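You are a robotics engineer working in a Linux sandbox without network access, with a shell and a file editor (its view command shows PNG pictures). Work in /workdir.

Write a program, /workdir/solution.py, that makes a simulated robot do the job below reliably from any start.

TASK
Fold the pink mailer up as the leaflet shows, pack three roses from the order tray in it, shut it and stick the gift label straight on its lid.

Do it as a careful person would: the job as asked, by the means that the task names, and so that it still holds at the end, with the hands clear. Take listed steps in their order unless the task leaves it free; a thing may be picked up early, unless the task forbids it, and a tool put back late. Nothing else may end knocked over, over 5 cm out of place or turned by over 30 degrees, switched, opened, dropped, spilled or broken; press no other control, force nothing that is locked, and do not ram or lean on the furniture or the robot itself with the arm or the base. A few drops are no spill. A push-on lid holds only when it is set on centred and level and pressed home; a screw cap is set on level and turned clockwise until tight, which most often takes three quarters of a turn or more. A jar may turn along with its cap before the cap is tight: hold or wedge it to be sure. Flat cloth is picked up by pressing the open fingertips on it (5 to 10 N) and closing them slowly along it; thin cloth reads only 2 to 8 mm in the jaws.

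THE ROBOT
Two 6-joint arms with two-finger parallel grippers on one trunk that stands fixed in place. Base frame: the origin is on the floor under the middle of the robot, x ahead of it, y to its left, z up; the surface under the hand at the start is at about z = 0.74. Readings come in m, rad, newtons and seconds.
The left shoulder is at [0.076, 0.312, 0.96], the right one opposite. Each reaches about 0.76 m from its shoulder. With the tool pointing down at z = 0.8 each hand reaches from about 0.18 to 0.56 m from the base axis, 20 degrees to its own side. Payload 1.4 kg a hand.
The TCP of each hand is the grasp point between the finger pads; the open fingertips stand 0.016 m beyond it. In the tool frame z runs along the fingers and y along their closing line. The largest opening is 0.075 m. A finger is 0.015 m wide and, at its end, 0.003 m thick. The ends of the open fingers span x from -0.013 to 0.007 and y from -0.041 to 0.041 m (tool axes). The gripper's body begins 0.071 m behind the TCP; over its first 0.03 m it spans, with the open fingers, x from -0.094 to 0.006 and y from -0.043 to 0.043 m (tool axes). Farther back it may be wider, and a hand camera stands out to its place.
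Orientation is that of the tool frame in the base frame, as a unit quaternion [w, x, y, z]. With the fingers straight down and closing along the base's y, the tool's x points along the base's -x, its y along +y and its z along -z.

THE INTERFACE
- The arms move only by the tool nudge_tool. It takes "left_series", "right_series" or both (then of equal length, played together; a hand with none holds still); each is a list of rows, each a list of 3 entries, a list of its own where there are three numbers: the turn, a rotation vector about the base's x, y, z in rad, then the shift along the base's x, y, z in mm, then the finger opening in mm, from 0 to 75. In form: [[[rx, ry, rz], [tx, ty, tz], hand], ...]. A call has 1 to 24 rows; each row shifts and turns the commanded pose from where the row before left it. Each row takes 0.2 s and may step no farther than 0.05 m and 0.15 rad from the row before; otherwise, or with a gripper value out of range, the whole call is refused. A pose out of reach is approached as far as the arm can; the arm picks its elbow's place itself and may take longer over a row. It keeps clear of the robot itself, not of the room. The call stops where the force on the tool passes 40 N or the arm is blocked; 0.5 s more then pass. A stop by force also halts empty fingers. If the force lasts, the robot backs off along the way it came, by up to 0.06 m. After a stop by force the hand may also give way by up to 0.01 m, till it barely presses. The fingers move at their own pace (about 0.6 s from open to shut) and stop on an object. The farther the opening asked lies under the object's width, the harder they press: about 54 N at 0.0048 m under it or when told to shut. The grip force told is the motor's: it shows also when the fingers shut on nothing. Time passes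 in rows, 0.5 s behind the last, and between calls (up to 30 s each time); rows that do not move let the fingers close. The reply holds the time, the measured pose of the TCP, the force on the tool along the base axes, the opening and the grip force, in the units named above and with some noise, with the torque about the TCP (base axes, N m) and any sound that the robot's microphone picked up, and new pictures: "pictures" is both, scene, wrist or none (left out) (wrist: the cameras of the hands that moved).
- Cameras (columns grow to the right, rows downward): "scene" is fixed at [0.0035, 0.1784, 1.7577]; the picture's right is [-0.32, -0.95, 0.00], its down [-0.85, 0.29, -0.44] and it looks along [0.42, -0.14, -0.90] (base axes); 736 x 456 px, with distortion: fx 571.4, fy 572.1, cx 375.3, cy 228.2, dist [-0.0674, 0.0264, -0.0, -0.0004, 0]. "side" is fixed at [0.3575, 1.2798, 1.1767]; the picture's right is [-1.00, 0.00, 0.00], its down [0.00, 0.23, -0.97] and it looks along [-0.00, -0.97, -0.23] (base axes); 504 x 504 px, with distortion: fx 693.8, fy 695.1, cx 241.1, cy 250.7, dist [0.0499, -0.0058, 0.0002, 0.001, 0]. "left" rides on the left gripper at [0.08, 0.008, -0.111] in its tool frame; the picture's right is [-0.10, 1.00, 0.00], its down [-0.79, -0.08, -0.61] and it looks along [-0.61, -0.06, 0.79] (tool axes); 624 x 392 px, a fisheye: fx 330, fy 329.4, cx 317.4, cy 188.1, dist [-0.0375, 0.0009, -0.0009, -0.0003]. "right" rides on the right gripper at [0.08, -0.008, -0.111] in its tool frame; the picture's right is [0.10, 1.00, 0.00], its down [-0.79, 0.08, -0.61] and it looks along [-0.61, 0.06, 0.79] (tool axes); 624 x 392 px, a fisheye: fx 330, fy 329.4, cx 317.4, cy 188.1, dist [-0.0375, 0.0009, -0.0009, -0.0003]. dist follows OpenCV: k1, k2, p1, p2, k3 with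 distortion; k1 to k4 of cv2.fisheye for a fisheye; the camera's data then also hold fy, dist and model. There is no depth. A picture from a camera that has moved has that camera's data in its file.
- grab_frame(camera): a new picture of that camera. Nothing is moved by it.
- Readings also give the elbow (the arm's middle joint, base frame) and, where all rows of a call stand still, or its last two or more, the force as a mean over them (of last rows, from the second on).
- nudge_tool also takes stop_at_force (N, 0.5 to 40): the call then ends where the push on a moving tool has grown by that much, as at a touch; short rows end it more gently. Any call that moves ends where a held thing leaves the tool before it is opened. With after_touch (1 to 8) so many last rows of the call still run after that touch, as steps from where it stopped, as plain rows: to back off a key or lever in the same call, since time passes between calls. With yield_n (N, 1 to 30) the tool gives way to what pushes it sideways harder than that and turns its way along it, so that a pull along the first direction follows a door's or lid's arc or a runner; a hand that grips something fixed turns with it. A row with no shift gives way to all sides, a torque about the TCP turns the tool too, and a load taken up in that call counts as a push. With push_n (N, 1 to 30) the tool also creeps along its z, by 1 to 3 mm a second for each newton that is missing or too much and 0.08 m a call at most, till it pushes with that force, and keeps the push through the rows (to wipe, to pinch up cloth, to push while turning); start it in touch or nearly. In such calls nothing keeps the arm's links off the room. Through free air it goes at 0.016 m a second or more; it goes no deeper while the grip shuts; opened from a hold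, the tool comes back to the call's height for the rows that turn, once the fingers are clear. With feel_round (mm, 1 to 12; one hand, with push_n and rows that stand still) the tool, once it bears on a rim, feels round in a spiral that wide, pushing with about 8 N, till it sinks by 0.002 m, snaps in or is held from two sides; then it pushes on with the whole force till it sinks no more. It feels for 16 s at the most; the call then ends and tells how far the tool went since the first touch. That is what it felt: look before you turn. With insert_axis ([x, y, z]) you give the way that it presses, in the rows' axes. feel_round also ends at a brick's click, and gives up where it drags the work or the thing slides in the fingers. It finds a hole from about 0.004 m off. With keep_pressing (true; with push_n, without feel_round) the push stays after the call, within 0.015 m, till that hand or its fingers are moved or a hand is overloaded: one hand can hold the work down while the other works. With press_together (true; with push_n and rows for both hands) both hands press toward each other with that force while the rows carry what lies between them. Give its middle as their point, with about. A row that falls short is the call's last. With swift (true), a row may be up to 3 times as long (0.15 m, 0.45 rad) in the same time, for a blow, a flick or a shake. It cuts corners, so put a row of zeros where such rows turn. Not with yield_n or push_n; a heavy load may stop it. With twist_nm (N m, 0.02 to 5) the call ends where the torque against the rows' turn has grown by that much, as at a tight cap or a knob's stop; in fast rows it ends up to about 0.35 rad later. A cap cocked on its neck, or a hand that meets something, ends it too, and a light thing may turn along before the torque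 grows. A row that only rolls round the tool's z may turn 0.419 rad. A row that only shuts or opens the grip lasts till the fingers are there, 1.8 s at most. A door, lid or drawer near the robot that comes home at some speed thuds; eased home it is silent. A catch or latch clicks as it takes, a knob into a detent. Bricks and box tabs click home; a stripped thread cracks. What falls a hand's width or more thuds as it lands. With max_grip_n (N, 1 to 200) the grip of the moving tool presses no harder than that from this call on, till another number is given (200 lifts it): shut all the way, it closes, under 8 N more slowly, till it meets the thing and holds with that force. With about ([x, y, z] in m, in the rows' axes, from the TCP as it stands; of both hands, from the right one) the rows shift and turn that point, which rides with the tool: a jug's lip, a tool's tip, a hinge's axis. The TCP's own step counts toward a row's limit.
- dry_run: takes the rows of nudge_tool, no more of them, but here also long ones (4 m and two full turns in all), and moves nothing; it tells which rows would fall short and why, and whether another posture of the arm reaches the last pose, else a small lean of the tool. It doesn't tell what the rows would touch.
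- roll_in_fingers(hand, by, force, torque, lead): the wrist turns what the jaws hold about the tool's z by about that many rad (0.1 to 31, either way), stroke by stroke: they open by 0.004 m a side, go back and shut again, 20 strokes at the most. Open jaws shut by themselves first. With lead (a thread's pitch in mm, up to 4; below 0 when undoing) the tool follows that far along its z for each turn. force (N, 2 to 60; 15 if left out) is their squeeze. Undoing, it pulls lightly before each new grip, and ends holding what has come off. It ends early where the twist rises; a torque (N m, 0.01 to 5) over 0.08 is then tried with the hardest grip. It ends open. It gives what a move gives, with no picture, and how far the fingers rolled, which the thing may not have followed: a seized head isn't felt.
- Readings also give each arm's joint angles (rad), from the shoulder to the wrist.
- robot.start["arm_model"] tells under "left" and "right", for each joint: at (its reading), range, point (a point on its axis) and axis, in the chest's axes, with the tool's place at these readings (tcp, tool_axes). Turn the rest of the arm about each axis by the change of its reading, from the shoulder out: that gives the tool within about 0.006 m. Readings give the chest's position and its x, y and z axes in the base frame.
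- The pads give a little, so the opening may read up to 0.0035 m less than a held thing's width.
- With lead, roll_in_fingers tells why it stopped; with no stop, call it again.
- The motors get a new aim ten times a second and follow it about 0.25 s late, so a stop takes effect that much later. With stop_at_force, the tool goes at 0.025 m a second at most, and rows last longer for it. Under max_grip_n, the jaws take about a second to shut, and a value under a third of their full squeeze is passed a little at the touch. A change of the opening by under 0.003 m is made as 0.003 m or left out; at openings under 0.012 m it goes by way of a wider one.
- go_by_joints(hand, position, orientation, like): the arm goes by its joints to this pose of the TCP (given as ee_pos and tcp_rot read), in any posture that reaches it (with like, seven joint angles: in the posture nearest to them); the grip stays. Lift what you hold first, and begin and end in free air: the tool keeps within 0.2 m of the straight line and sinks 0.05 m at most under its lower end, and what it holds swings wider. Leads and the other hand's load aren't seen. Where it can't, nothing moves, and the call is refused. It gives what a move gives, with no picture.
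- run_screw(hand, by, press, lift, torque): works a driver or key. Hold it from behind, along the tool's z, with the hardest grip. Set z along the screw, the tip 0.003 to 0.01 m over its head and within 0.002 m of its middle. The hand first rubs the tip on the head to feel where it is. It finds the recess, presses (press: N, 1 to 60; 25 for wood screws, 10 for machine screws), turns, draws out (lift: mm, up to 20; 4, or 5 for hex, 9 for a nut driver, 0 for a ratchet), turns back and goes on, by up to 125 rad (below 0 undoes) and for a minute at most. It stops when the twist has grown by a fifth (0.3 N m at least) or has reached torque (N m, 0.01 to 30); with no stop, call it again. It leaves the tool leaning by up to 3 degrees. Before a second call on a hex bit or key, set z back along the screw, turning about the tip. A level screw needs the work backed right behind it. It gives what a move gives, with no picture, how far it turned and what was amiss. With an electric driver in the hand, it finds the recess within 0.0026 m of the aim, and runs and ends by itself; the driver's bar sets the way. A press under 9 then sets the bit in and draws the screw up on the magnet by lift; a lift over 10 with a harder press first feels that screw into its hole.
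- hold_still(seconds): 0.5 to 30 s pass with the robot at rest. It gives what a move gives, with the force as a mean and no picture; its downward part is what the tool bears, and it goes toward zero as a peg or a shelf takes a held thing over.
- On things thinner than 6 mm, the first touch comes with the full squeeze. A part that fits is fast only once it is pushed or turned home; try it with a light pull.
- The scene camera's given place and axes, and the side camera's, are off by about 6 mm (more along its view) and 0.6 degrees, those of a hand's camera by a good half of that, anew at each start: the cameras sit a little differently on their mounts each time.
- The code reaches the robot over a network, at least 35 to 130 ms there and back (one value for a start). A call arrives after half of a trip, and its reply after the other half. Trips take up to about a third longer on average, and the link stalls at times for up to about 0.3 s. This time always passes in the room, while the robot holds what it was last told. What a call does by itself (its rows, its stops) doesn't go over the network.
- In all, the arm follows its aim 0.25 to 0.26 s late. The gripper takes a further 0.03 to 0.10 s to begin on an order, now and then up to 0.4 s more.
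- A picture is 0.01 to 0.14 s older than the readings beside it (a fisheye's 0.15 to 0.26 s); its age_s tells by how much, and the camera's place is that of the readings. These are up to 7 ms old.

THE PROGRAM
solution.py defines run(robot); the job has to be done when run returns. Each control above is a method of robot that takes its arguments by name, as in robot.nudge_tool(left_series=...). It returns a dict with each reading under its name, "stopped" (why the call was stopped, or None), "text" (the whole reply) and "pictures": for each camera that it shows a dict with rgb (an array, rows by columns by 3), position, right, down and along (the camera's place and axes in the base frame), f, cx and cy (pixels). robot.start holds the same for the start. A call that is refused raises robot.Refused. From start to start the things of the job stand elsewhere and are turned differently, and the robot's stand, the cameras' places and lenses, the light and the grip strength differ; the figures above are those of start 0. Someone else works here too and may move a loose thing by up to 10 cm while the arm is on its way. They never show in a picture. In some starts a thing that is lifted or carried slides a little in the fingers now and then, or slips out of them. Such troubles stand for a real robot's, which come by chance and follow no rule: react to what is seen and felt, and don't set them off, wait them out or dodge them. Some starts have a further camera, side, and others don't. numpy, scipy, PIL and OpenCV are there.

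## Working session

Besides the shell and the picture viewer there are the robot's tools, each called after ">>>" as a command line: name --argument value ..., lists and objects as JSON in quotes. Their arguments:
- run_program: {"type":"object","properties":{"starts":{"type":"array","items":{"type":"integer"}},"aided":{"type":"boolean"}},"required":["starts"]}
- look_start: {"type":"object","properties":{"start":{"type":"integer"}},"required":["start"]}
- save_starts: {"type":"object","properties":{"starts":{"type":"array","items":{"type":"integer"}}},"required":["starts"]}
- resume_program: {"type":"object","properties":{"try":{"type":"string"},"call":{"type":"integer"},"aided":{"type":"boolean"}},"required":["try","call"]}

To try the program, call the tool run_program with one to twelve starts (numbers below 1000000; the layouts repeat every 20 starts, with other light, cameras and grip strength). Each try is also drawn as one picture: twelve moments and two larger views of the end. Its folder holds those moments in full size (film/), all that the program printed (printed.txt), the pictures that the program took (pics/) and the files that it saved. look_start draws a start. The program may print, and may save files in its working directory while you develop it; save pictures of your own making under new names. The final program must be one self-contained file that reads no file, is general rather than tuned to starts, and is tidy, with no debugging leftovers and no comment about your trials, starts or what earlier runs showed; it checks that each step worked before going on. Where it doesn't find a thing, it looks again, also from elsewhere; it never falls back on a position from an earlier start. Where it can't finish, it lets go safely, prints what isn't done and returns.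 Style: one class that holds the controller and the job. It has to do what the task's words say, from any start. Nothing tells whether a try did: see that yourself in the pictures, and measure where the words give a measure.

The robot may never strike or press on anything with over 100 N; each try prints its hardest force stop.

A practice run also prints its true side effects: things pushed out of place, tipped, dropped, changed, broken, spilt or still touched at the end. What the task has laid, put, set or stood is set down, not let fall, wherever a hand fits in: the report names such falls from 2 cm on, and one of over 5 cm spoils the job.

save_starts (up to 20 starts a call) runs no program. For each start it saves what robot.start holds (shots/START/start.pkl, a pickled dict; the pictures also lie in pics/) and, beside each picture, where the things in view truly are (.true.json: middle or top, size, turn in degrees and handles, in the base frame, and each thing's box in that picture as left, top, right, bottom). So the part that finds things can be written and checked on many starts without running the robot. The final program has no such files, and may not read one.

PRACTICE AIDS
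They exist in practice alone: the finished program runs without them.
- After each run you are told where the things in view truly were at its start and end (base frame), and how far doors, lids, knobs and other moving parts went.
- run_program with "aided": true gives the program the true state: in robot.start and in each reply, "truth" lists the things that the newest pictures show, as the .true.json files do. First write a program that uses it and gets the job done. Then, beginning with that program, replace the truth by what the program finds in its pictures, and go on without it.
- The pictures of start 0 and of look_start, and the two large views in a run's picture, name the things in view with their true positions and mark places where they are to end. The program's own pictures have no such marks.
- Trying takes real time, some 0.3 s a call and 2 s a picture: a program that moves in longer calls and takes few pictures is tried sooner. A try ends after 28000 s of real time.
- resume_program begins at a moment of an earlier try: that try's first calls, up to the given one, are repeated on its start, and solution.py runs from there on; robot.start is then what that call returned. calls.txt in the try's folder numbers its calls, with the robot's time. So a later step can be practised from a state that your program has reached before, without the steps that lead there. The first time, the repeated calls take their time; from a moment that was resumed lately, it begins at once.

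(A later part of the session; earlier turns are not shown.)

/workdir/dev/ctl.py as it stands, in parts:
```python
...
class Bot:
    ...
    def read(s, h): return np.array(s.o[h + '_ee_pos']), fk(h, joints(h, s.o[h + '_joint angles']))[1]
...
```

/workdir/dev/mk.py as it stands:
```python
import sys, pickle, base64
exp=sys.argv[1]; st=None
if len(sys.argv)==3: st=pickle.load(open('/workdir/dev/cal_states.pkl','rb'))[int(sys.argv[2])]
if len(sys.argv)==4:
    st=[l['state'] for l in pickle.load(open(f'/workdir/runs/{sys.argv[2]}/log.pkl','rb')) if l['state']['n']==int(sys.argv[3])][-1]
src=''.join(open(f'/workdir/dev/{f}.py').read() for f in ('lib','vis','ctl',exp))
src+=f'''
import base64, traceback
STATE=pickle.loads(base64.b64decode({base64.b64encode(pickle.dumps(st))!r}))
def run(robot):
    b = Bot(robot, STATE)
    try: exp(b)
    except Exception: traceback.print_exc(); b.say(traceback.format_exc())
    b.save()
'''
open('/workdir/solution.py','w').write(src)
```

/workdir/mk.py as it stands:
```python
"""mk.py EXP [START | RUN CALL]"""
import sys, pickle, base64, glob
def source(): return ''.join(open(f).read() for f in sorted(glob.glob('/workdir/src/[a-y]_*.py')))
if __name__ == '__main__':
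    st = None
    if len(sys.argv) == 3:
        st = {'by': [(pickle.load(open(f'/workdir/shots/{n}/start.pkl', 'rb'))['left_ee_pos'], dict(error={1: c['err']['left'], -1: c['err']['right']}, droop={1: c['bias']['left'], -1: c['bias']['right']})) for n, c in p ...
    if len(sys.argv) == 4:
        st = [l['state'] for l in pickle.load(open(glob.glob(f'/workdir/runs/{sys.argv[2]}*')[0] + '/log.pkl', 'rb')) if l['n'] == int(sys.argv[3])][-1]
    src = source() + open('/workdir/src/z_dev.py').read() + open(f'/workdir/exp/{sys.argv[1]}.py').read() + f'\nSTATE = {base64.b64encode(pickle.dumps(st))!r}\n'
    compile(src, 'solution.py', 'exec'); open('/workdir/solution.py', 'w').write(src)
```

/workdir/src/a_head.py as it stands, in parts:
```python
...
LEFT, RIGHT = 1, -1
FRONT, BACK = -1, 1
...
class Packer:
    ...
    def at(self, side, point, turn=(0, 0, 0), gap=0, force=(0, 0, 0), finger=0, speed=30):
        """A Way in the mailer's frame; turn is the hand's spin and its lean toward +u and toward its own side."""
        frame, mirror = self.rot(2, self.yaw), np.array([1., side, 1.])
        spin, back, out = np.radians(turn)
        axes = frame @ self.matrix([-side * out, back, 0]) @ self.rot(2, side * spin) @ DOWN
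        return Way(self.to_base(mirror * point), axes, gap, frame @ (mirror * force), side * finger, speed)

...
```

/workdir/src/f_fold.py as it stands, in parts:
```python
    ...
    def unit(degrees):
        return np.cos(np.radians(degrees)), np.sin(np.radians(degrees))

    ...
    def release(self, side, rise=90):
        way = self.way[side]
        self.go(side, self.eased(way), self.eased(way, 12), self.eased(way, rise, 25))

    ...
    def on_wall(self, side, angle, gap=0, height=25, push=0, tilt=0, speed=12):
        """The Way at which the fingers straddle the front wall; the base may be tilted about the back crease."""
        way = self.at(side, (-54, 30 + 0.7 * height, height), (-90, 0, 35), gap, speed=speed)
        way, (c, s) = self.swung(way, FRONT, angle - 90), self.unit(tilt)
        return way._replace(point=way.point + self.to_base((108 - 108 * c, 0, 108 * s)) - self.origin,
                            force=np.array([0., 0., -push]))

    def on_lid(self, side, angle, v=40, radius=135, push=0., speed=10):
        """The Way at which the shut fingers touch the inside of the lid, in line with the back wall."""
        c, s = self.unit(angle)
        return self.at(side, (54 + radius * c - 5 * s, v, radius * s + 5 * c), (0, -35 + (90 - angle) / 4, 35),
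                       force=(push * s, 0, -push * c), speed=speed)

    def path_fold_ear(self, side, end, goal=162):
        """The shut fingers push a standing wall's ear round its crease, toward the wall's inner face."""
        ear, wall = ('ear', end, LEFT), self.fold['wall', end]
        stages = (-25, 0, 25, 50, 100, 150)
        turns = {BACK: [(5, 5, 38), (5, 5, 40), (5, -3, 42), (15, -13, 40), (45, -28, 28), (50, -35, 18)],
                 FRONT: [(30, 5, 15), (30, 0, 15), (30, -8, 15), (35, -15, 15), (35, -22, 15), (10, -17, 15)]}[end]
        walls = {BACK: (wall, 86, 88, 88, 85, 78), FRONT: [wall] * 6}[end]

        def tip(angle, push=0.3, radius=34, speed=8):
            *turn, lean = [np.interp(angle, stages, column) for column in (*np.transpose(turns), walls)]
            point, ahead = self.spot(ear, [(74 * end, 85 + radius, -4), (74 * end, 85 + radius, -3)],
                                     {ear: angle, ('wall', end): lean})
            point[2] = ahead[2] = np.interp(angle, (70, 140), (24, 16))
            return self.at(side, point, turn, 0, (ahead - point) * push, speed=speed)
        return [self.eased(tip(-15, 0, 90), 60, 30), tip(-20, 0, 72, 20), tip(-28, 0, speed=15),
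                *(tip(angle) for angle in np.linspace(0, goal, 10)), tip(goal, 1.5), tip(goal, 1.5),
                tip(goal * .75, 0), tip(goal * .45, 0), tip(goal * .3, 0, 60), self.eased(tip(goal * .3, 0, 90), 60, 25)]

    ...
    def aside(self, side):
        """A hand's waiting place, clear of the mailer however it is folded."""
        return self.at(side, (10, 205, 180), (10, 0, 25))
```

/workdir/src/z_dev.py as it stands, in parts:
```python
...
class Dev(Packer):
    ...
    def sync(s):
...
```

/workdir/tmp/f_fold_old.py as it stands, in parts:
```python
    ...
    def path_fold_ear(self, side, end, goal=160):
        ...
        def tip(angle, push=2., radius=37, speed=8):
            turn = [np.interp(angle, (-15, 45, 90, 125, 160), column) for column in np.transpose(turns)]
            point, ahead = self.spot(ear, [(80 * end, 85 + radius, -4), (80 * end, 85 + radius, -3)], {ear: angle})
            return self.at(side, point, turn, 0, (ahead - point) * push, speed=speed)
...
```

>>> resume_program --try "029_start5" --call 20 --aided true

```text
start 5: the program ran to its end; ended at 108 s after 18 calls; force stops 0; side effects: none; picture: runs/042_start5/film.png
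truly, at the start (base frame, m): pink mailer middle [0.375, -0.074, 0.741], turned -93.0 degrees; rose middle [0.431, 0.299, 0.769], turned -173.0 degrees; pink mailer inside top [0.379, -0.075, 0.743], turned -93.0 degrees; rose middle [0.396, 0.232, 0.769], turned 117.0 degrees; rose middle [0.507, 0.288, 0.769], turned -103.0 degrees; gift label middle [0.42, -0.405, 0.815], turned -66.0 degrees; pink mailer front wall middle [0.293, -0.07, 0.741], turned to -0.0 degrees (shut 90.0, open 0.0); pink mailer right front ear middle [0.288, -0.178, 0.741], turned to -0.0 degrees (shut 90.0, open 0.0); pink mailer right outer wall middle [0.369, -0.191, 0.741], turned to 0.0 degrees (shut 90.0, open 0.0); pink mailer right wall top middle [0.367, -0.223, 0.741], turned to -0.0 degrees (shut 90.0, open 0.0); pink mailer right inner wall middle [0.365, -0.254, 0.741], turned to -0.0 degrees (shut 90.0, open 0.0); pink mailer back wall middle [0.458, -0.079, 0.741], turned to -0.0 degrees (shut 90.0, open 0.0); pink mailer right back ear middle [0.45, -0.187, 0.741], turned to 0.0 degrees (shut 90.0, open 0.0); pink mailer left front ear middle [0.3, 0.038, 0.741], turned to -0.0 degrees (shut 90.0, open 0.0); pink mailer left outer wall middle [0.381, 0.043, 0.741], turned to 0.0 degrees (shut 90.0, open 0.0); pink mailer left wall top middle [0.383, 0.074, 0.741], turned to -0.0 degrees (shut 90.0, open 0.0)
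truly, at the end (base frame, m): pink mailer middle [0.454, -0.09, 0.741], turned -54.0 degrees; rose middle [0.431, 0.299, 0.769], turned -173.0 degrees; pink mailer inside top [0.457, -0.088, 0.743], turned -54.0 degrees; rose middle [0.396, 0.232, 0.769], turned 117.0 degrees; rose middle [0.507, 0.288, 0.769], turned -103.0 degrees; gift label middle [0.42, -0.405, 0.815], turned -66.0 degrees; pink mailer front wall middle [0.387, -0.139, 0.742], turned to 0.0 degrees (shut 90.0, open 0.0); pink mailer left front ear middle [0.324, -0.05, 0.742], turned to 1.3 degrees (shut 90.0, open 0.0); pink mailer right front ear middle [0.452, -0.226, 0.742], turned to 0.0 degrees (shut 90.0, open 0.0); pink mailer left lid wing middle [0.454, 0.03, 0.85], turned to 0.0 degrees (shut 90.0, open 0.0); pink mailer left outer wall middle [0.385, 0.004, 0.742], turned to 0.0 degrees (shut 90.0, open 0.0); pink mailer right outer wall middle [0.522, -0.185, 0.742], turned to 0.0 degrees (shut 90.0, open 0.0); pink mailer left wall top middle [0.367, 0.03, 0.742], turned to -0.3 degrees (shut 90.0, open 0.0); pink mailer back wall middle [0.501, -0.056, 0.77], turned to 81.1 degrees (shut 90.0, open 0.0); pink mailer right wall top middle [0.541, -0.211, 0.742], turned to 1.1 degrees (shut 90.0, open 0.0); pink mailer left inner wall middle [0.348, 0.056, 0.742], turned to 0.3 degrees (shut 90.0, open 0.0)
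truly, parts that move: pink mailer front wall turns from 90 (shut) to 0 (open) degrees: -0 at the start, -0 to -0 on the way, 0 at the end; pink mailer right front ear turns from 90 (shut) to 0 (open) degrees: -0 at the start, -0 to -0 on the way, 0 at the end; pink mailer right outer wall turns from 90 (shut) to 0 (open) degrees: 0 at the start, 0 to 0 on the way, 0 at the end; pink mailer right wall top turns from 90 (shut) to 0 (open) degrees: -0 at the start, -0 to 1.3 on the way, 1.1 at the end; pink mailer right inner wall turns from 90 (shut) to 0 (open) degrees: -0 at the start, -0 to 1.3 on the way, 1.2 at the end; pink mailer back wall turns from 90 (shut) to 0 (open) degrees: -0 at the start, -0 to 163.3 on the way, 81.1 at the end; pink mailer right back ear turns from 90 (shut) to 0 (open) degrees: 0 at the start, -78.8 to 65.1 on the way, -42.1 at the end; pink mailer left front ear turns from 90 (shut) to 0 (open) degrees: -0 at the start, -0 to 3.3 on the way, 1.3 at the end
```

```bash
cd /workdir && ./lg
```

```text
042_start5
21 press r [8,-30,27] d=[3,-5,3] F=[6,-1,17] g=0.0 bw=152 lbe=-37 rbe=-39
22 press r [6,-30,24] d=[3,-5,4] F=[6,-1,21] g=0.0 bw=156 lbe=-52 rbe=-53
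23 press r [5,-26,18] d=[3,-1,3] F=[5,-1,24] g=0.0 bw=163 lbe=-76 rbe=-76
24 press r [4,-25,14] d=[3,0,3] F=[5,0,28] g=0.0 lbe=-79 rbe=-79
25 press r [3,-23,14] d=[2,2,3] F=[4,-1,28] g=0.0 
26 snap side 
28 back r [11,-204,181] d=[1,1,1] F=[5,-1,1] g=0.0 bw=100 fw=2 lbe=-44 rbe=-42 riw=1
29 snap side 
30 near(liw:-1) l [9,174,119] d=[-1,4,-4] F=[-1,0,-3] g=0.0 fw=0
31 near() l [2,230,217] d=[2,0,-3] F=[-5,0,-3] g=0.0 rwt=1
32 near() r [-29,-42,104] d=[-1,-2,-3] F=[-2,-2,1] g=0.0 
33 tip80 r [77,-41,134] d=[4,-1,0] F=[-4,-1,0] g=0.0 box=(9,-5,6,0) bw=83 l=0
34 tip65 r [109,-43,124] d=[2,-3,-1] F=[-4,0,0] g=0.0 box=(33,-12,17,0) bw=82 lbe=-43
35 tip50 r [140,-42,107] d=[3,-2,0] F=[-5,-1,0] g=0.0 box=(55,-14,28,0)
36 tip35 r [163,-43,80] d=[1,-3,-1] F=[-7,0,1] g=0.0 box=(70,-13,35,0) bw=81
37 tip25 r [176,-41,60] d=[1,-1,-2] F=[-5,-1,2] g=0.0 box=(79,-12,39,0)
   !! ['right hand out of reach, approached as far as the arm can: row 22 (row 22: joint 3, 4 at its end (1 is at the shoulder); short by 0.02 m and 0.07 rad)']
38 straddle r [-39,-92,34] d=[38,-44,32] F=[2,0,3] g=42.0 l=1
Traceback (most recent call last):
  File "solution.py", line 591, in run
    try: b.exp()
         ~~~~~^^
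  File "solution.py", line 609, in exp
    go(o, s.at(o, (150, 100, 220), (-30, -10, 35)), s.on_wall(o, t, 60, 110, tilt=t, speed=30), s.on_wall(o, t, 60, 80, tilt=t, speed=25), s.on_wall(o, t, 60, tilt=t), tag='straddle')
    ~~^^^^^^^^^^^^^^^^^^^^^^^^^^^^^^^^^^^^^^^^^^^^^^^^^^^^^^^^^^^^^^^^^^^^^^^^^^^^^^^^^^^^^^^^^^^^^^^^^^^^^^^^^^^^^^^^^^^^^^^^^^^^^^^^^^^^^^^^^^^^^^^^^^^^^^^^^^^^^^^^^^^^^^^^^^^^^^^^^
  File "solution.py", line 598, in go
    if not s.go(h, *P, pictures='wrist', **k): raise RuntimeError
                                               ^^^^^^^^^^^^^^^^^^
RuntimeError
```

```bash
cd /workdir && cat > exp/x9.py <<'EOF'
class Exp(Dev):
    def exp(s):
        h = RIGHT; o = LEFT; W = ('wall', BACK)
        def go(h, *P, **k):
            if not s.go(h, *P, pictures='wrist', **k): raise RuntimeError
        def tip(a, r, n, t, speed=6):
            c, sn = s.unit(a)
            return s.at(h, (54 + r * c + 3 * sn, 25, 3 + r * sn), (0, 0, 25), 0, n * np.array([-sn, 0, c]) - t * np.array([c, 0, sn]), speed=speed)
        s.reply = s.robot.hold_still(seconds=10)
        go(h, tip(148, 54, 4, 0), tip(135, 56, 1, 0), tip(110, 75, 0, -1, 12), s.at(h, (70, 40, 120), (0, 0, 45), speed=15), s.at(h, (85, 60, 170), (0, 0, 45)), s.at(h, (85, 160, 170), (0, 0, 45)), s.aside(h), tag='back')
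        s.release(o, 120); go(o, s.at(o, (0, 230, 220))); s.sync(); w = s.true[W]
        go(h, s.on_lid(h, w + 18, 160, 190, speed=25), s.on_lid(h, w + 18, 0, 190, speed=25))
        for a in (80, 65, 50, 35, 25): go(h, s.on_lid(h, a, 0, 190, push=.3), tag='tip%d' % a)
        h, o = o, h; t = s.things['pink mailer']['tilt']
        go(o, s.at(o, (150, 100, 220), (-30, -10, 35)), s.on_wall(o, t, 60, 110, tilt=t, speed=30), s.on_wall(o, t, 60, 80, tilt=t, speed=25), s.on_wall(o, t, 60, tilt=t), tag='straddle')
        go(o, s.on_wall(o, t, tilt=t), hold=4, tag='grip')
        go(o, *[s.on_wall(o, t + (90 - t) * x, push=3 + 7 * (x == 1), tilt=t * (1 - x)) for x in np.linspace(.1, 1, 10)], tag='down')
        s.sync()
        P = s.path_fold_ear(h, BACK)
        go(h, s.aside(h), *P[:3]); go(h, *P[3:9], tag='ear')
        for p in P[9:14]: go(h, p, tag='ear')
        go(h, p, hold=15, tag='ear'); go(h, *P[15:], s.aside(h), tag='ear out')
EOF
python3 - <<'EOF'
p='/workdir/src/f_fold.py'; t=open(p).read()
t=t.replace("""            point[2] = ahead[2] = np.interp(angle, (70, 140), (24, 16))
            return self.at(side, point, turn, 0, (ahead - point) * push, speed=speed)""","""            return self.at(side, point, turn, 0, (ahead - point - [0, 0, angle > 100]) * push, speed=speed)""").replace("74 * end","80 * end").replace("(wall, 86, 88, 88, 85, 78)","(wall, 88, 90, 90, 90, 88)").replace("(45, -28, 28), (50, -35, 18)","(45, -30, 30), (50, -40, 25)")
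open(p,'w').write(t)
EOF
python3 mk.py x9 042 21
```

```text
(no output)
```

>>> resume_program --try "042_start5" --call 21 --aided true

```text
start 5: the program ran to its end; ended at 139 s after 24 calls; force stops 0; side effects: none; picture: runs/043_start5/film.png
truly, at the start (base frame, m): pink mailer middle [0.375, -0.074, 0.741], turned -93.0 degrees; rose middle [0.431, 0.299, 0.769], turned -173.0 degrees; pink mailer inside top [0.379, -0.075, 0.743], turned -93.0 degrees; rose middle [0.396, 0.232, 0.769], turned 117.0 degrees; rose middle [0.507, 0.288, 0.769], turned -103.0 degrees; gift label middle [0.42, -0.405, 0.815], turned -66.0 degrees; pink mailer front wall middle [0.293, -0.07, 0.741], turned to -0.0 degrees (shut 90.0, open 0.0); pink mailer right front ear middle [0.288, -0.178, 0.741], turned to -0.0 degrees (shut 90.0, open 0.0); pink mailer right outer wall middle [0.369, -0.191, 0.741], turned to 0.0 degrees (shut 90.0, open 0.0); pink mailer right wall top middle [0.367, -0.223, 0.741], turned to -0.0 degrees (shut 90.0, open 0.0); pink mailer right inner wall middle [0.365, -0.254, 0.741], turned to -0.0 degrees (shut 90.0, open 0.0); pink mailer back wall middle [0.458, -0.079, 0.741], turned to -0.0 degrees (shut 90.0, open 0.0); pink mailer right back ear middle [0.45, -0.187, 0.741], turned to 0.0 degrees (shut 90.0, open 0.0); pink mailer left front ear middle [0.3, 0.038, 0.741], turned to -0.0 degrees (shut 90.0, open 0.0); pink mailer left outer wall middle [0.381, 0.043, 0.741], turned to 0.0 degrees (shut 90.0, open 0.0); pink mailer left wall top middle [0.383, 0.074, 0.741], turned to -0.0 degrees (shut 90.0, open 0.0)
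truly, at the end (base frame, m): pink mailer middle [0.467, -0.11, 0.816], turned -93.0 degrees; rose middle [0.431, 0.299, 0.769], turned -173.0 degrees; pink mailer inside top [0.469, -0.11, 0.812], turned -93.0 degrees; rose middle [0.396, 0.232, 0.769], turned 117.0 degrees; rose middle [0.507, 0.288, 0.769], turned -103.0 degrees; gift label middle [0.42, -0.405, 0.815], turned -66.0 degrees; pink mailer left front ear middle [0.453, -0.001, 0.896], turned to 1.4 degrees (shut 90.0, open 0.0); pink mailer left inner wall middle [0.417, 0.051, 0.803], turned to -1.3 degrees (shut 90.0, open 0.0); pink mailer left wall top middle [0.436, 0.027, 0.808], turned to -1.8 degrees (shut 90.0, open 0.0); pink mailer left outer wall middle [0.455, 0.001, 0.813], turned to -39.3 degrees (shut 90.0, open 0.0); pink mailer right outer wall middle [0.46, -0.227, 0.815], turned to -1.4 degrees (shut 90.0, open 0.0); pink mailer right wall top middle [0.457, -0.259, 0.814], turned to -1.5 degrees (shut 90.0, open 0.0); pink mailer front wall middle [0.447, -0.11, 0.896], turned to 0.0 degrees (shut 90.0, open 0.0); pink mailer right front ear middle [0.441, -0.218, 0.894], turned to 0.0 degrees (shut 90.0, open 0.0); pink mailer back wall middle [0.507, -0.112, 0.771], turned to 91.8 degrees (shut 90.0, open 0.0); pink mailer right inner wall middle [0.453, -0.29, 0.813], turned to -1.5 degrees (shut 90.0, open 0.0)
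truly, parts that move: pink mailer front wall turns from 90 (shut) to 0 (open) degrees: -0 at the start, -0 to -0 on the way, 0 at the end; pink mailer right front ear turns from 90 (shut) to 0 (open) degrees: -0 at the start, -0 to -0 on the way, 0 at the end; pink mailer right outer wall turns from 90 (shut) to 0 (open) degrees: 0 at the start, -5.1 to 2 on the way, -1.4 at the end; pink mailer right wall top turns from 90 (shut) to 0 (open) degrees: -0 at the start, -1.5 to 1.3 on the way, -1.5 at the end; pink mailer right inner wall turns from 90 (shut) to 0 (open) degrees: -0 at the start, -1.5 to 1.3 on the way, -1.5 at the end; pink mailer back wall turns from 90 (shut) to 0 (open) degrees: -0 at the start, -0 to 162 on the way, 91.8 at the end; pink mailer right back ear turns from 90 (shut) to 0 (open) degrees: 0 at the start, -77.2 to 0 on the way, -30.7 at the end; pink mailer left front ear turns from 90 (shut) to 0 (open) degrees: -0 at the start, -0 to 1.4 on the way, 1.4 at the end
```

```bash
cd /workdir && ./lg
```

```text
043_start5
24 back r [12,-203,181] d=[2,2,1] F=[4,-1,0] g=0.0 bw=99 fw=2 lbe=-43 rbe=-77 riw=1
25 near(liw:-1) l [11,173,118] d=[1,3,-5] F=[0,-1,-2] g=0.0 bw=100 fw=0
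26 near() l [2,231,219] d=[2,1,-1] F=[-5,1,-2] g=0.0 rbe=-40 rwt=1
27 near() r [-41,-3,160] d=[-1,-3,-5] F=[-2,-3,0] g=0.0 bw=99
28 tip80 r [83,0,188] d=[1,0,0] F=[-6,0,-2] g=0.0 box=(4,-1,0,2) bw=82 l=0 lbe=-40 rbe=-37
29 tip65 r [132,-1,175] d=[2,-1,1] F=[-6,-1,-2] g=0.0 box=(9,-1,1,17) rbe=-36
30 tip50 r [175,0,148] d=[2,0,-1] F=[-6,-1,0] g=0.0 box=(20,-1,1,32) l=-1 lbe=-39 rbe=-34
31 tip35 r [208,-1,113] d=[2,-1,0] F=[-6,-1,0] g=0.0 box=(36,-1,0,49) lbe=-37 rbe=-33
32 tip25 r [225,-1,84] d=[1,-1,-1] F=[-9,-1,1] g=0.0 box=(53,-1,0,63) lbe=-36 rbe=-31
34 straddle r [-7,-49,116] d=[-1,-2,-3] F=[-2,-3,0] g=60.0 box=(68,-1,0,75) bw=83
35 grip r [-4,-48,118] d=[2,0,-1] F=[-1,-2,1] g=0.0 
36 down r [-76,-70,5] d=[-22,-23,-20] F=[-3,0,1] g=0.0 
37 near(lbe:-4 llw:4) l [45,144,2] d=[-33,31,-22] F=[1,5,3] g=0.0 box=(0,0,0,75) l=0 lbe=-35
38 ear l [4,104,15] d=[-16,13,-12] F=[3,4,0] g=0.0 box=(0,-32,4,78) bw=86 lbe=-34 liw=-10 low=-11 lwt=-11 row=2
39 ear l [4,89,12] d=[-16,10,-15] F=[3,1,-2] g=0.0 box=(19,-29,2,90) bw=101 lbe=-23 low=-38 row=1
40 ear l [13,80,16] d=[-11,10,-12] F=[1,2,1] g=0.0 box=(31,-29,0,89) bw=104 l=1 liw=-4 low=-55 lwt=-5 row=-1
41 ear l [22,76,16] d=[-8,16,-12] F=[-4,4,2] g=0.0 box=(38,-28,-1,88) bw=105 lbe=-24 liw=-2 low=-66 lwt=-2
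42 ear l [37,73,17] d=[-2,18,-11] F=[-3,5,3] g=0.0 box=(52,-30,-1,87) bw=108 lbe=-26 liw=-1 low=-70 lwt=-1 row=-4
43 ear l [38,73,17] d=[-1,18,-11] F=[-3,6,2] g=0.0 low=-71 row=-5
44 ear l [38,72,16] d=[-1,18,-12] F=[-4,5,2] g=0.0 box=(52,-31,-1,87) lbe=-25
45 ear out l [12,203,180] d=[2,-2,0] F=[-7,0,-2] g=0.0 box=(25,-30,0,76) bw=92 low=-39 lwt=-2 riw=-2 row=-1 rwt=-2
```

```bash
cd /workdir; ls; ls src exp dev; wc -l src/*; cat mk.py; cat lg mo py
```

```text
dev
exp
lg
mk.py
mo
off.py
opt.py
pics
py
runs
shots
solution.py
src
start0
tmp
dev:
cal_states.pkl
calib.py
ctl.py
e1.py
e2.py
e3.py
e4.py
e5.py
jerr.py
lib.py
lib0.py
mk.py
mont.py
vis.py

exp:
x1.py
x10.py
x11.py
x12.py
x2.py
x3.py
x4.py
x5.py
x6.py
x7.py
x8.py
x9.py

src:
a_head.py
b_room.py
f_fold.py
z_dev.py
  323 src/a_head.py
   39 src/b_room.py
  138 src/f_fold.py
   92 src/z_dev.py
  592 total
"""mk.py EXP [START | RUN CALL]"""
import sys, pickle, base64, glob
def source(): return ''.join(open(f).read() for f in sorted(glob.glob('/workdir/src/[a-y]_*.py')))
if __name__ == '__main__':
    st = None
    if len(sys.argv) == 3:
        st = {'by': [(pickle.load(open(f'/workdir/shots/{n}/start.pkl', 'rb'))['left_ee_pos'], dict(error={1: c['err']['left'], -1: c['err']['right']}, droop={1: c['bias']['left'], -1: c['bias']['right']})) for n, c in pickle.load(open('/workdir/dev/cal_states.pkl', 'rb')).items()]}
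    if len(sys.argv) == 4:
        st = [l['state'] for l in pickle.load(open(glob.glob(f'/workdir/runs/{sys.argv[2]}*')[0] + '/log.pkl', 'rb')) if l['n'] == int(sys.argv[3])][-1]
    src = source() + open('/workdir/src/z_dev.py').read() + open(f'/workdir/exp/{sys.argv[1]}.py').read() + f'\nSTATE = {base64.b64encode(pickle.dumps(st))!r}\n'
    compile(src, 'solution.py', 'exec'); open('/workdir/solution.py', 'w').write(src)
#!/bin/bash
for r in $(ls /workdir/runs | tail -${1:-1}); do echo $r; cut -c1-330 /workdir/runs/$r/log.txt | tail -${T:-999}; done
#!/bin/bash
# mo CAM N : montage of the last N pictures of a camera of the last run
d=/workdir/runs/$(ls /workdir/runs | tail -1); [ -n "$R" ] && d=$(ls -d /workdir/runs/$R*)
python3 - $1 $(ls $d/pics/*$1.png | tail -$2 | head -${H:-99}) <<'PY'
import sys, os, cv2; sys.path.insert(0, '/workdir/dev'); from mont import mont
s = float(os.environ.get('S', 0.7)); c = int(os.environ.get('C', 4))
if sys.argv[1] == 'side': mont([cv2.imread(f)[130:400, 70:430] for f in sys.argv[2:]], '/workdir/tmp/a.png', c, int(540 * s), int(405 * s))
else: mont(sys.argv[2:], '/workdir/tmp/a.png', c, int(624 * s), int(392 * s))
PY
#!/bin/bash
cd /workdir; PYTHONPATH=$PYTHONPATH:/workdir python3 "$@"
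```

```bash
cd /workdir; cat src/a_head.py
```

```text
"""Folds the pink mailer, packs three roses in it, shuts it and sticks the gift label on its lid.

Poses of the robot are in metres in the base frame. Places on the mailer are in millimetres in its own frame:
u toward the lid, v to the left, z up from the table. Angles of creases and of the hands are in degrees.
A hand's side is +1 (left) or -1 (right); its moves are written for the left hand and mirrored for the right.
"""
from collections import namedtuple
from itertools import product

import cv2
import numpy as np
from scipy.optimize import least_squares
from scipy.spatial.transform import Rotation

LEFT, RIGHT = 1, -1
FRONT, BACK = -1, 1
NAME = {LEFT: 'left', RIGHT: 'right'}
TABLE = 0.74

# The arm: joint ranges, motor stiffness, give behind the encoders, and the tool and camera on the wrist.
DOWN = np.diag([-1., 1., -1.])
TOOL = np.array([0.044, 0., 0.1663])
JOINT_LOW = np.array([-2.5, -1.535, 0.45, -1.535, -1.535, -2.059])
JOINT_HIGH = np.array([2.5, 2.059, 3.054, 1.535, 1.535, 2.059])
STIFFNESS = np.array([80., 80., 80., 10., 10., 10.])
GIVE = np.array([.0005, .0006, .0006, .004, .005, .004])
# Errors of the readings (usual value, spread): joint offsets, camera mount, sag, backlash, gains, stand.
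ERROR = np.r_[np.zeros(18), -3.8e-3, -1.8e-3, -.7e-3, -1.2e-3, -1e-3, -1.4e-3, np.zeros(5), -.005, np.zeros(5)]
ERROR_SPREAD = np.r_[.01, .02, .02, .04, .025, .025, [.003] * 3, [.005] * 3, 1e-5, .002, .002, .01, .02, 1e-5,
                     [.001] * 6, [.004] * 6, [.007] * 3, .02, .02]
# The hand as balls (x, y, height over the fingertips, radius; mm): one finger, with its pad at y = 0, and the rest.
FINGER = np.vstack([np.linspace((3, 1.5, 2, 2), (-7, 13, 66, 13), 8), np.linspace((-3, 1.5, 2, 2), (-38, 8, 42, 8), 7),
                    [(-55, 10, 55, 10), (-76, 13, 70, 13)]])
HAND = np.array([*product((-81, -56, -32, -7), (-30, 0, 30), (88,), (13,)), *product((-44,), (0,), (125, 155, 190), (32,)),
                 (85, 0, 130, 21), (50, 0, 135, 12), (20, 0, 135, 12)])
TRUNK = (np.array([-0.1, 0., 0.4]), 0., np.array([0.26, 0.45, 0.445]))

# The mailer's panels: the panel it hangs on, the way it points when flat, and its crease's distance that way.
CREASES = {('wall', FRONT): ('base', (-1, 0), 54.), ('wall', BACK): ('base', (1, 0), 54.),
           'lid': (('wall', BACK), (1, 0), 111.3), 'tuck': ('lid', (1, 0), 215.5)}
for _side in (LEFT, RIGHT):
    CREASES.update({('ear', FRONT, _side): (('wall', FRONT), (0, _side), 85.),
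                    ('ear', BACK, _side): (('wall', BACK), (0, _side), 85.),
                    ('outer', _side): ('base', (0, _side), 88.3),
                    ('top', _side): (('outer', _side), (0, _side), 145.3),
                    ('inner', _side): (('top', _side), (0, _side), 152.1),
                    ('wing', _side): ('lid', (0, _side), 76.4)})
# Their outlines on the flat blank: the left halves of the middle panels, and the panels on the left.
HALVES = {'base': [(-54, 88.3), (54, 88.3)], ('wall', BACK): [(54, 85), (111.3, 85)],
          ('wall', FRONT): [(-101, 4), (-110.7, 11), (-110.7, 85), (-54, 85)], 'lid': [(111.3, 76.4), (215.5, 76.4)],
          'tuck': [(215.5, 73), (247, 72), (256, 69), (263, 62), (266.5, 52)]}
OUTLINE = {panel: np.array(half + [(u, -v) for u, v in half[::-1]]) for panel, half in HALVES.items()}
for _side in (LEFT, RIGHT):
    _ear = [(56.5, 85), (60, 134.5), (92, 134.5), (107, 110), (109, 85)]
    for _panel, _corners in {('ear', BACK): _ear, ('ear', FRONT): [(-u, v) for u, v in _ear[::-1]],
                             ('outer',): [(-55, 88.3), (-55, 145.3), (55, 145.3), (55, 88.3)],
                             ('top',): [(-51, 145.3), (-51, 152.1), (51, 152.1), (51, 145.3)],
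                             ('inner',): [(-51, 152.1), (-48.5, 207), (48.5, 207), (51, 152.1)],
                             ('wing',): [(113, 76.4), (121, 96), (136, 111), (158, 125), (192, 125), (207, 76.4)]}.items():
        OUTLINE[(*_panel, _side)] = np.array(_corners[::_side]) * [1., _side]

# A point of a hand's path: where the fingertip is, the tool's axes, the opening, the force that it exerts,
# which fingertip is meant (+1 or -1 along the tool's y, 0 for their middle), and the mm per row on the way there.
Way = namedtuple('Way', 'point axes gap force finger speed')


class Packer:
    """The controller and the job."""

    class Failed(Exception):
        """A step could not be done."""

    def __init__(self, robot):
        self.robot = robot
        self.reply = robot.start
        self.error = {side: ERROR.copy() for side in NAME}
        self.droop = {side: np.zeros(6) for side in NAME}
        self.command, self.aim, self.heading, self.way, self.opening = {}, {}, {}, {}, {}
        for side in NAME:
            self.opening[side] = self.gap(side)
            self.resync(side)
        self.origin, self.yaw = np.array([0., 0., TABLE]), 0.
        self.fold = dict.fromkeys(CREASES, 0.)
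        self.springback = 19.

    # ------------------------------------------------------------------ kinematics

    @staticmethod
    def rot(axis, angle):
        """Rotation by angle (rad) about the axis of that index."""
        c, s = np.cos(angle), np.sin(angle)
        return np.array([[[1, 0, 0], [0, c, -s], [0, s, c]], [[c, 0, s], [0, 1, 0], [-s, 0, c]],
                         [[c, -s, 0], [s, c, 0], [0, 0, 1]]][axis])

    @staticmethod
    def matrix(vector):
        return cv2.Rodrigues(np.array(vector, float))[0]

    @staticmethod
    def vector(matrix):
        return Rotation.from_matrix(matrix).as_rotvec()

    @staticmethod
    def shoulder(side):
        return np.array([0.06, 0.3 * side, 0.96])

    def chain(self, side, q):
        """The TCP, the tool's axes, and each joint's axis and a point on it."""
        turn = self.rot(2, q[0])
        pitch = turn @ self.rot(1, q[1] + q[2] + q[3] - np.pi)
        upper = self.shoulder(side) + turn @ [0.02, 0, 0]
        elbow = upper + turn @ self.rot(1, q[1]) @ [0, 0, 0.264]
        fore = elbow + turn @ self.rot(1, q[1] + q[2] - np.pi / 2) @ [0.245, 0, 0.06]
        wrist = fore - 0.074 * pitch[:, 2]
        axes = pitch @ self.rot(0, q[4]) @ self.rot(2, q[5]) @ DOWN
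        return (wrist + axes @ TOOL, axes, np.array([[0, 0, 1], *[turn[:, 1]] * 3, pitch[:, 0], -axes[:, 2]]),
                np.array([self.shoulder(side), upper, elbow, fore, wrist, wrist]))

    def solve(self, side, tcp, axes):
        """Joint angles for poses of the TCP (any leading dimensions); a stretched elbow where out of reach."""
        wrist = tcp - axes @ TOOL - self.shoulder(side)
        turn = np.arctan2(wrist[..., 1], wrist[..., 0])
        c, s = np.cos(turn)[..., None], np.sin(turn)[..., None]
        m = axes @ DOWN
        ahead, across = c * m[..., 0, :] + s * m[..., 1, :], c * m[..., 1, :] - s * m[..., 0, :]
        pitch = np.arctan2(ahead[..., 2], m[..., 2, 2])
        x = np.hypot(wrist[..., 0], wrist[..., 1]) - 0.02 + 0.074 * np.sin(pitch)
        z = wrist[..., 2] + 0.074 * np.cos(pitch)
        upper, fore = 0.264, np.hypot(0.245, 0.06)
        bend = np.arccos(np.clip((x * x + z * z - upper ** 2 - fore ** 2) / (2 * upper * fore), -1, 1))
        lift = np.arctan2(x, z) - np.arctan2(fore * np.sin(bend), upper + fore * np.cos(bend))
        elbow = bend + np.arctan2(0.06, 0.245)
        return np.stack([turn, lift, elbow, pitch + np.pi - lift - elbow, -np.arcsin(np.clip(across[..., 2], -1, 1)),
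                         np.arctan2(across[..., 0], across[..., 1])], -1)

    def jacobian(self, side, q):
        tcp, _, axis, point = self.chain(side, q)
        return np.hstack([np.cross(axis, tcp - point), axis]).T

    def weight(self, side, q):
        """Torque of the arm's weight about each joint."""
        _, axes, axis, p = self.chain(side, q)
        middle = np.array([p[0], (p[1] + p[2]) / 2, (p[2] + p[3]) / 2, 0.2 * p[3] + 0.8 * p[4], p[4],
                           p[4] + axes @ [0.01, 0, 0.08]])
        mass = np.array([0, 1.47, 0.98, 0.47, 0.4, 0.6])[:, None]
        lever = np.cumsum((mass * middle)[::-1], 0)[::-1] - np.cumsum(mass[::-1], 0)[::-1] * p
        return 9.81 * (axis[:, 1] * lever[:, 0] - axis[:, 0] * lever[:, 1])

    def friction(self, side, q):
        """How far each moving joint trails its command."""
        return np.array([.005, .012 + .0008 * abs(self.weight(side, q)[1]), .0145, .01, .01, .009])

    def true_tool(self, side, q, heading, error):
        """Where the tool truly is at these readings."""
        q = (q + error[:6] + error[12:18] * self.weight(side, q) + error[18:24] * heading
             + error[24:30] * (q - [0, .7, 1.3, 1.1, 0, 0]))
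        tcp, axes = self.chain(side, q)[:2]
        tilt = self.rot(0, error[33]) @ self.rot(1, error[34])
        return tilt @ (tcp - self.shoulder(side)) + self.shoulder(side) + error[30:33], tilt @ axes

    def true_camera(self, side, q, heading, error):
        tcp, axes = self.true_tool(side, q, heading, error)
        mount = self.rot(2, np.pi / 2 + 0.0982 * side) @ self.rot(0, -0.6593)
        return tcp + axes @ (error[6:9] + [0.08, 0.008 * side, -0.1107]), axes @ self.matrix(error[9:12]) @ mount

    def joints_for(self, side, tcp, axes, heading):
        """The readings at which the tool truly has this pose."""
        ask, ask_axes = tcp, axes
        for _ in range(3):
            got, got_axes = self.true_tool(side, self.solve(side, ask, ask_axes), heading, self.error[side])
            ask, ask_axes = ask + tcp - got, axes @ got_axes.T @ ask_axes
        return self.solve(side, ask, ask_axes)

    # ------------------------------------------------------------------ readings

    def joints(self, side):
        r = self.reply[NAME[side] + '_joint angles']
        return np.array([-side * r[0], r[1], r[3], r[4], side * (r[5] - np.pi / 2), side * r[6]])

    def gap(self, side):
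        return self.reply[NAME[side] + '_finger_gap'] * 1000

    def strain(self, side):
        """The joint angles less what the load bends them by, and where each joint stands in its play."""
        q = self.joints(side)
        lag = self.solve(side, *self.command[side]) - q - self.droop[side]
        friction = 1.2 * self.friction(side, q)
        heading = np.clip(lag / friction, -1, 1)
        return q - (lag - heading * friction) * STIFFNESS * GIVE, heading

    def tool(self, side):
        return self.true_tool(side, *self.strain(side), self.error[side])

    def tip(self, side):
        """Where the working fingertip is, in the mailer's frame."""
        tcp, axes = self.tool(side)
        return self.to_mailer(tcp + axes @ [0, self.way[side].finger * self.gap(side) / 2000, 0.016])

    def to_base(self, point):
        return self.origin + np.asarray(point, float) @ self.rot(2, self.yaw).T / 1000

    def to_mailer(self, point):
        return (point - self.origin) @ self.rot(2, self.yaw) * 1000

    # ------------------------------------------------------------------ motion

    def at(self, side, point, turn=(0, 0, 0), gap=0, force=(0, 0, 0), finger=0, speed=30):
        """A Way in the mailer's frame; turn is the hand's spin and its lean toward +u and toward its own side."""
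        frame, mirror = self.rot(2, self.yaw), np.array([1., side, 1.])
        spin, back, out = np.radians(turn)
        axes = frame @ self.matrix([-side * out, back, 0]) @ self.rot(2, side * spin) @ DOWN
        return Way(self.to_base(mirror * point), axes, gap, frame @ (mirror * force), side * finger, speed)

    def resync(self, side):
        """Takes the measured pose as the commanded one, as the robot does at the start and after a stop."""
        q = self.joints(side)
        self.command[side] = (np.array(self.reply[NAME[side] + '_ee_pos']), self.chain(side, q)[1])
        self.aim[side], self.heading[side] = q, np.zeros(6)
        self.restart_path(side)

    def restart_path(self, side):
        tcp, axes = self.true_tool(side, self.aim[side], self.heading[side], self.error[side])
        self.way[side] = Way(tcp + 0.016 * axes[:, 2], axes, self.opening[side], np.zeros(3), 0, 30)

    def between(self, a, b, share):
        point, gap, force, finger = (x + (y - x) * share for x, y in
                                     ((a.point, b.point), (a.gap, b.gap), (a.force, b.force), (a.finger, b.finger)))
        return Way(point, self.matrix(self.vector(b.axes @ a.axes.T) * share) @ a.axes, gap, force, finger, b.speed)

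    def row_count(self, a, b):
        turn = np.linalg.norm(self.vector(b.axes @ a.axes.T))
        return int(np.ceil(max(np.linalg.norm(b.point - a.point) * 1000 / b.speed, turn / min(0.13, 0.015 * b.speed),
                               np.linalg.norm(b.force - a.force) / 3, 0.1)))

    def sample(self, paths):
        """Cuts the hands' paths into rows that are played together, easing into the last point."""
        steps, last = [], dict(self.way)
        legs = max(map(len, paths.values()))
        for k in range(legs):
            goal = {side: path[min(k, len(path) - 1)] for side, path in paths.items()}
            count = max(self.row_count(last[side], goal[side]) for side in paths)
            shares = np.arange(1., count + 1)
            if k == legs - 1 and count > 1 and max(way.speed for way in goal.values()) > 8:
                shares = np.r_[shares[:-1], count - 0.45, count - 0.15, count]
            steps += [{side: self.between(last[side], goal[side], share / count) for side in paths}
                      for share in shares]
            last = goal
        return steps

    def drive(self, side, way, state, final):
        """The command that puts the soft arm on this Way: led by the joints' friction and by the force asked."""
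        aim, heading, _, opening, _ = state
        if abs(way.gap - opening) >= 3 and (way.gap >= 12 or way.gap == 0 or final):
            opening = way.gap
        arm = way.axes @ [0, way.finger * way.gap / 2000, 0.016]
        q = self.joints_for(side, way.point - arm, way.axes, heading)
        new_heading = np.clip(heading + (q - aim) / 0.002, -1, 1)
        q = q - self.error[side][18:24] * (new_heading - heading)
        torque = self.jacobian(side, q).T @ np.r_[way.force, np.cross(arm, way.force)]
        lead = self.droop[side] + new_heading * self.friction(side, q) + torque * (1 / STIFFNESS + GIVE)
        command = self.chain(side, np.clip(q + lead, JOINT_LOW + 0.01, JOINT_HIGH - 0.01))[:2]
        return q, new_heading, command, opening, way

    def rows_for(self, steps):
        """The rows of nudge_tool for these steps, with the step's number and the hands' state after each row."""
        state = {side: (self.aim[side], self.heading[side], self.command[side], self.opening[side], self.way[side])
                 for side in steps[0]}
        rows = []
        for number, step in enumerate(steps):
            new = {side: self.drive(side, way, state[side], way.gap == steps[-1][side].gap)
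                   for side, way in step.items()}
            shift = {side: new[side][2][0] - state[side][2][0] for side in step}
            turn = {side: self.vector(new[side][2][1] @ state[side][2][1].T) for side in step}
            parts = int(np.ceil(max(max(np.linalg.norm(shift[side]) / 0.049, np.linalg.norm(turn[side]) / 0.148, 0.1)
                                    for side in step)))
            for share in np.arange(1, parts + 1) / parts:
                row, after = {}, {}
                for side in step:
                    tcp, axes = state[side][2]
                    command = (tcp + shift[side] * share, self.matrix(turn[side] * share) @ axes)
                    row[side] = [(turn[side] / parts).tolist(), (shift[side] * 1000 / parts).tolist(),
                                 float(np.clip(new[side][3], 0, 75))]
                    after[side] = (*new[side][:2], command, *new[side][3:])
                rows.append((row, number, after))
            state = new
        return rows

    def move(self, paths, hold=0, **options):
        """Plays the paths ({side: Ways}) together. Tells whether they ran to their ends."""
        steps = self.sample(paths)
        rows = self.rows_for(steps + steps[-1:] * hold)
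        for first in range(0, len(rows), 24):
            batch = rows[first:first + 24]
            self.reply = self.robot.nudge_tool(
                **{NAME[side] + '_series': [row[side] for row, _, _ in batch] for side in paths}, **options)
            for side, state in batch[-1][2].items():
                self.aim[side], self.heading[side], self.command[side], self.opening[side], self.way[side] = state
            if self.reply['stopped'] or 'out of reach' in self.reply['text']:
                for side in NAME if self.reply['stopped'] else paths:
                    self.resync(side)
                return False
        return True

    def go(self, side, *ways, **options):
        return self.move({side: list(ways)}, **options)

    # ------------------------------------------------------------------ the mailer's shape

    def frame(self, panel, fold):
        """Rotation and shift that take a panel from the flat blank to its place at these crease angles."""
        if panel == 'base':
            return np.eye(3), np.zeros(3)
        parent, (u, v), distance = CREASES[panel]
        turn = self.matrix(np.radians(fold[panel]) * np.array([v, -u, 0]))
        pivot = np.array([u * distance, v * distance, 1.5])
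        outer_turn, outer_shift = self.frame(parent, fold)
        return outer_turn @ turn, outer_turn @ (pivot - turn @ pivot) + outer_shift

    def spot(self, panel, point, changed=None):
        """Where a point of the flat blank is, with some creases at other angles than now."""
        turn, shift = self.frame(panel, {**self.fold, **(changed or {})})
        return np.asarray(point, float) @ turn.T + shift
```

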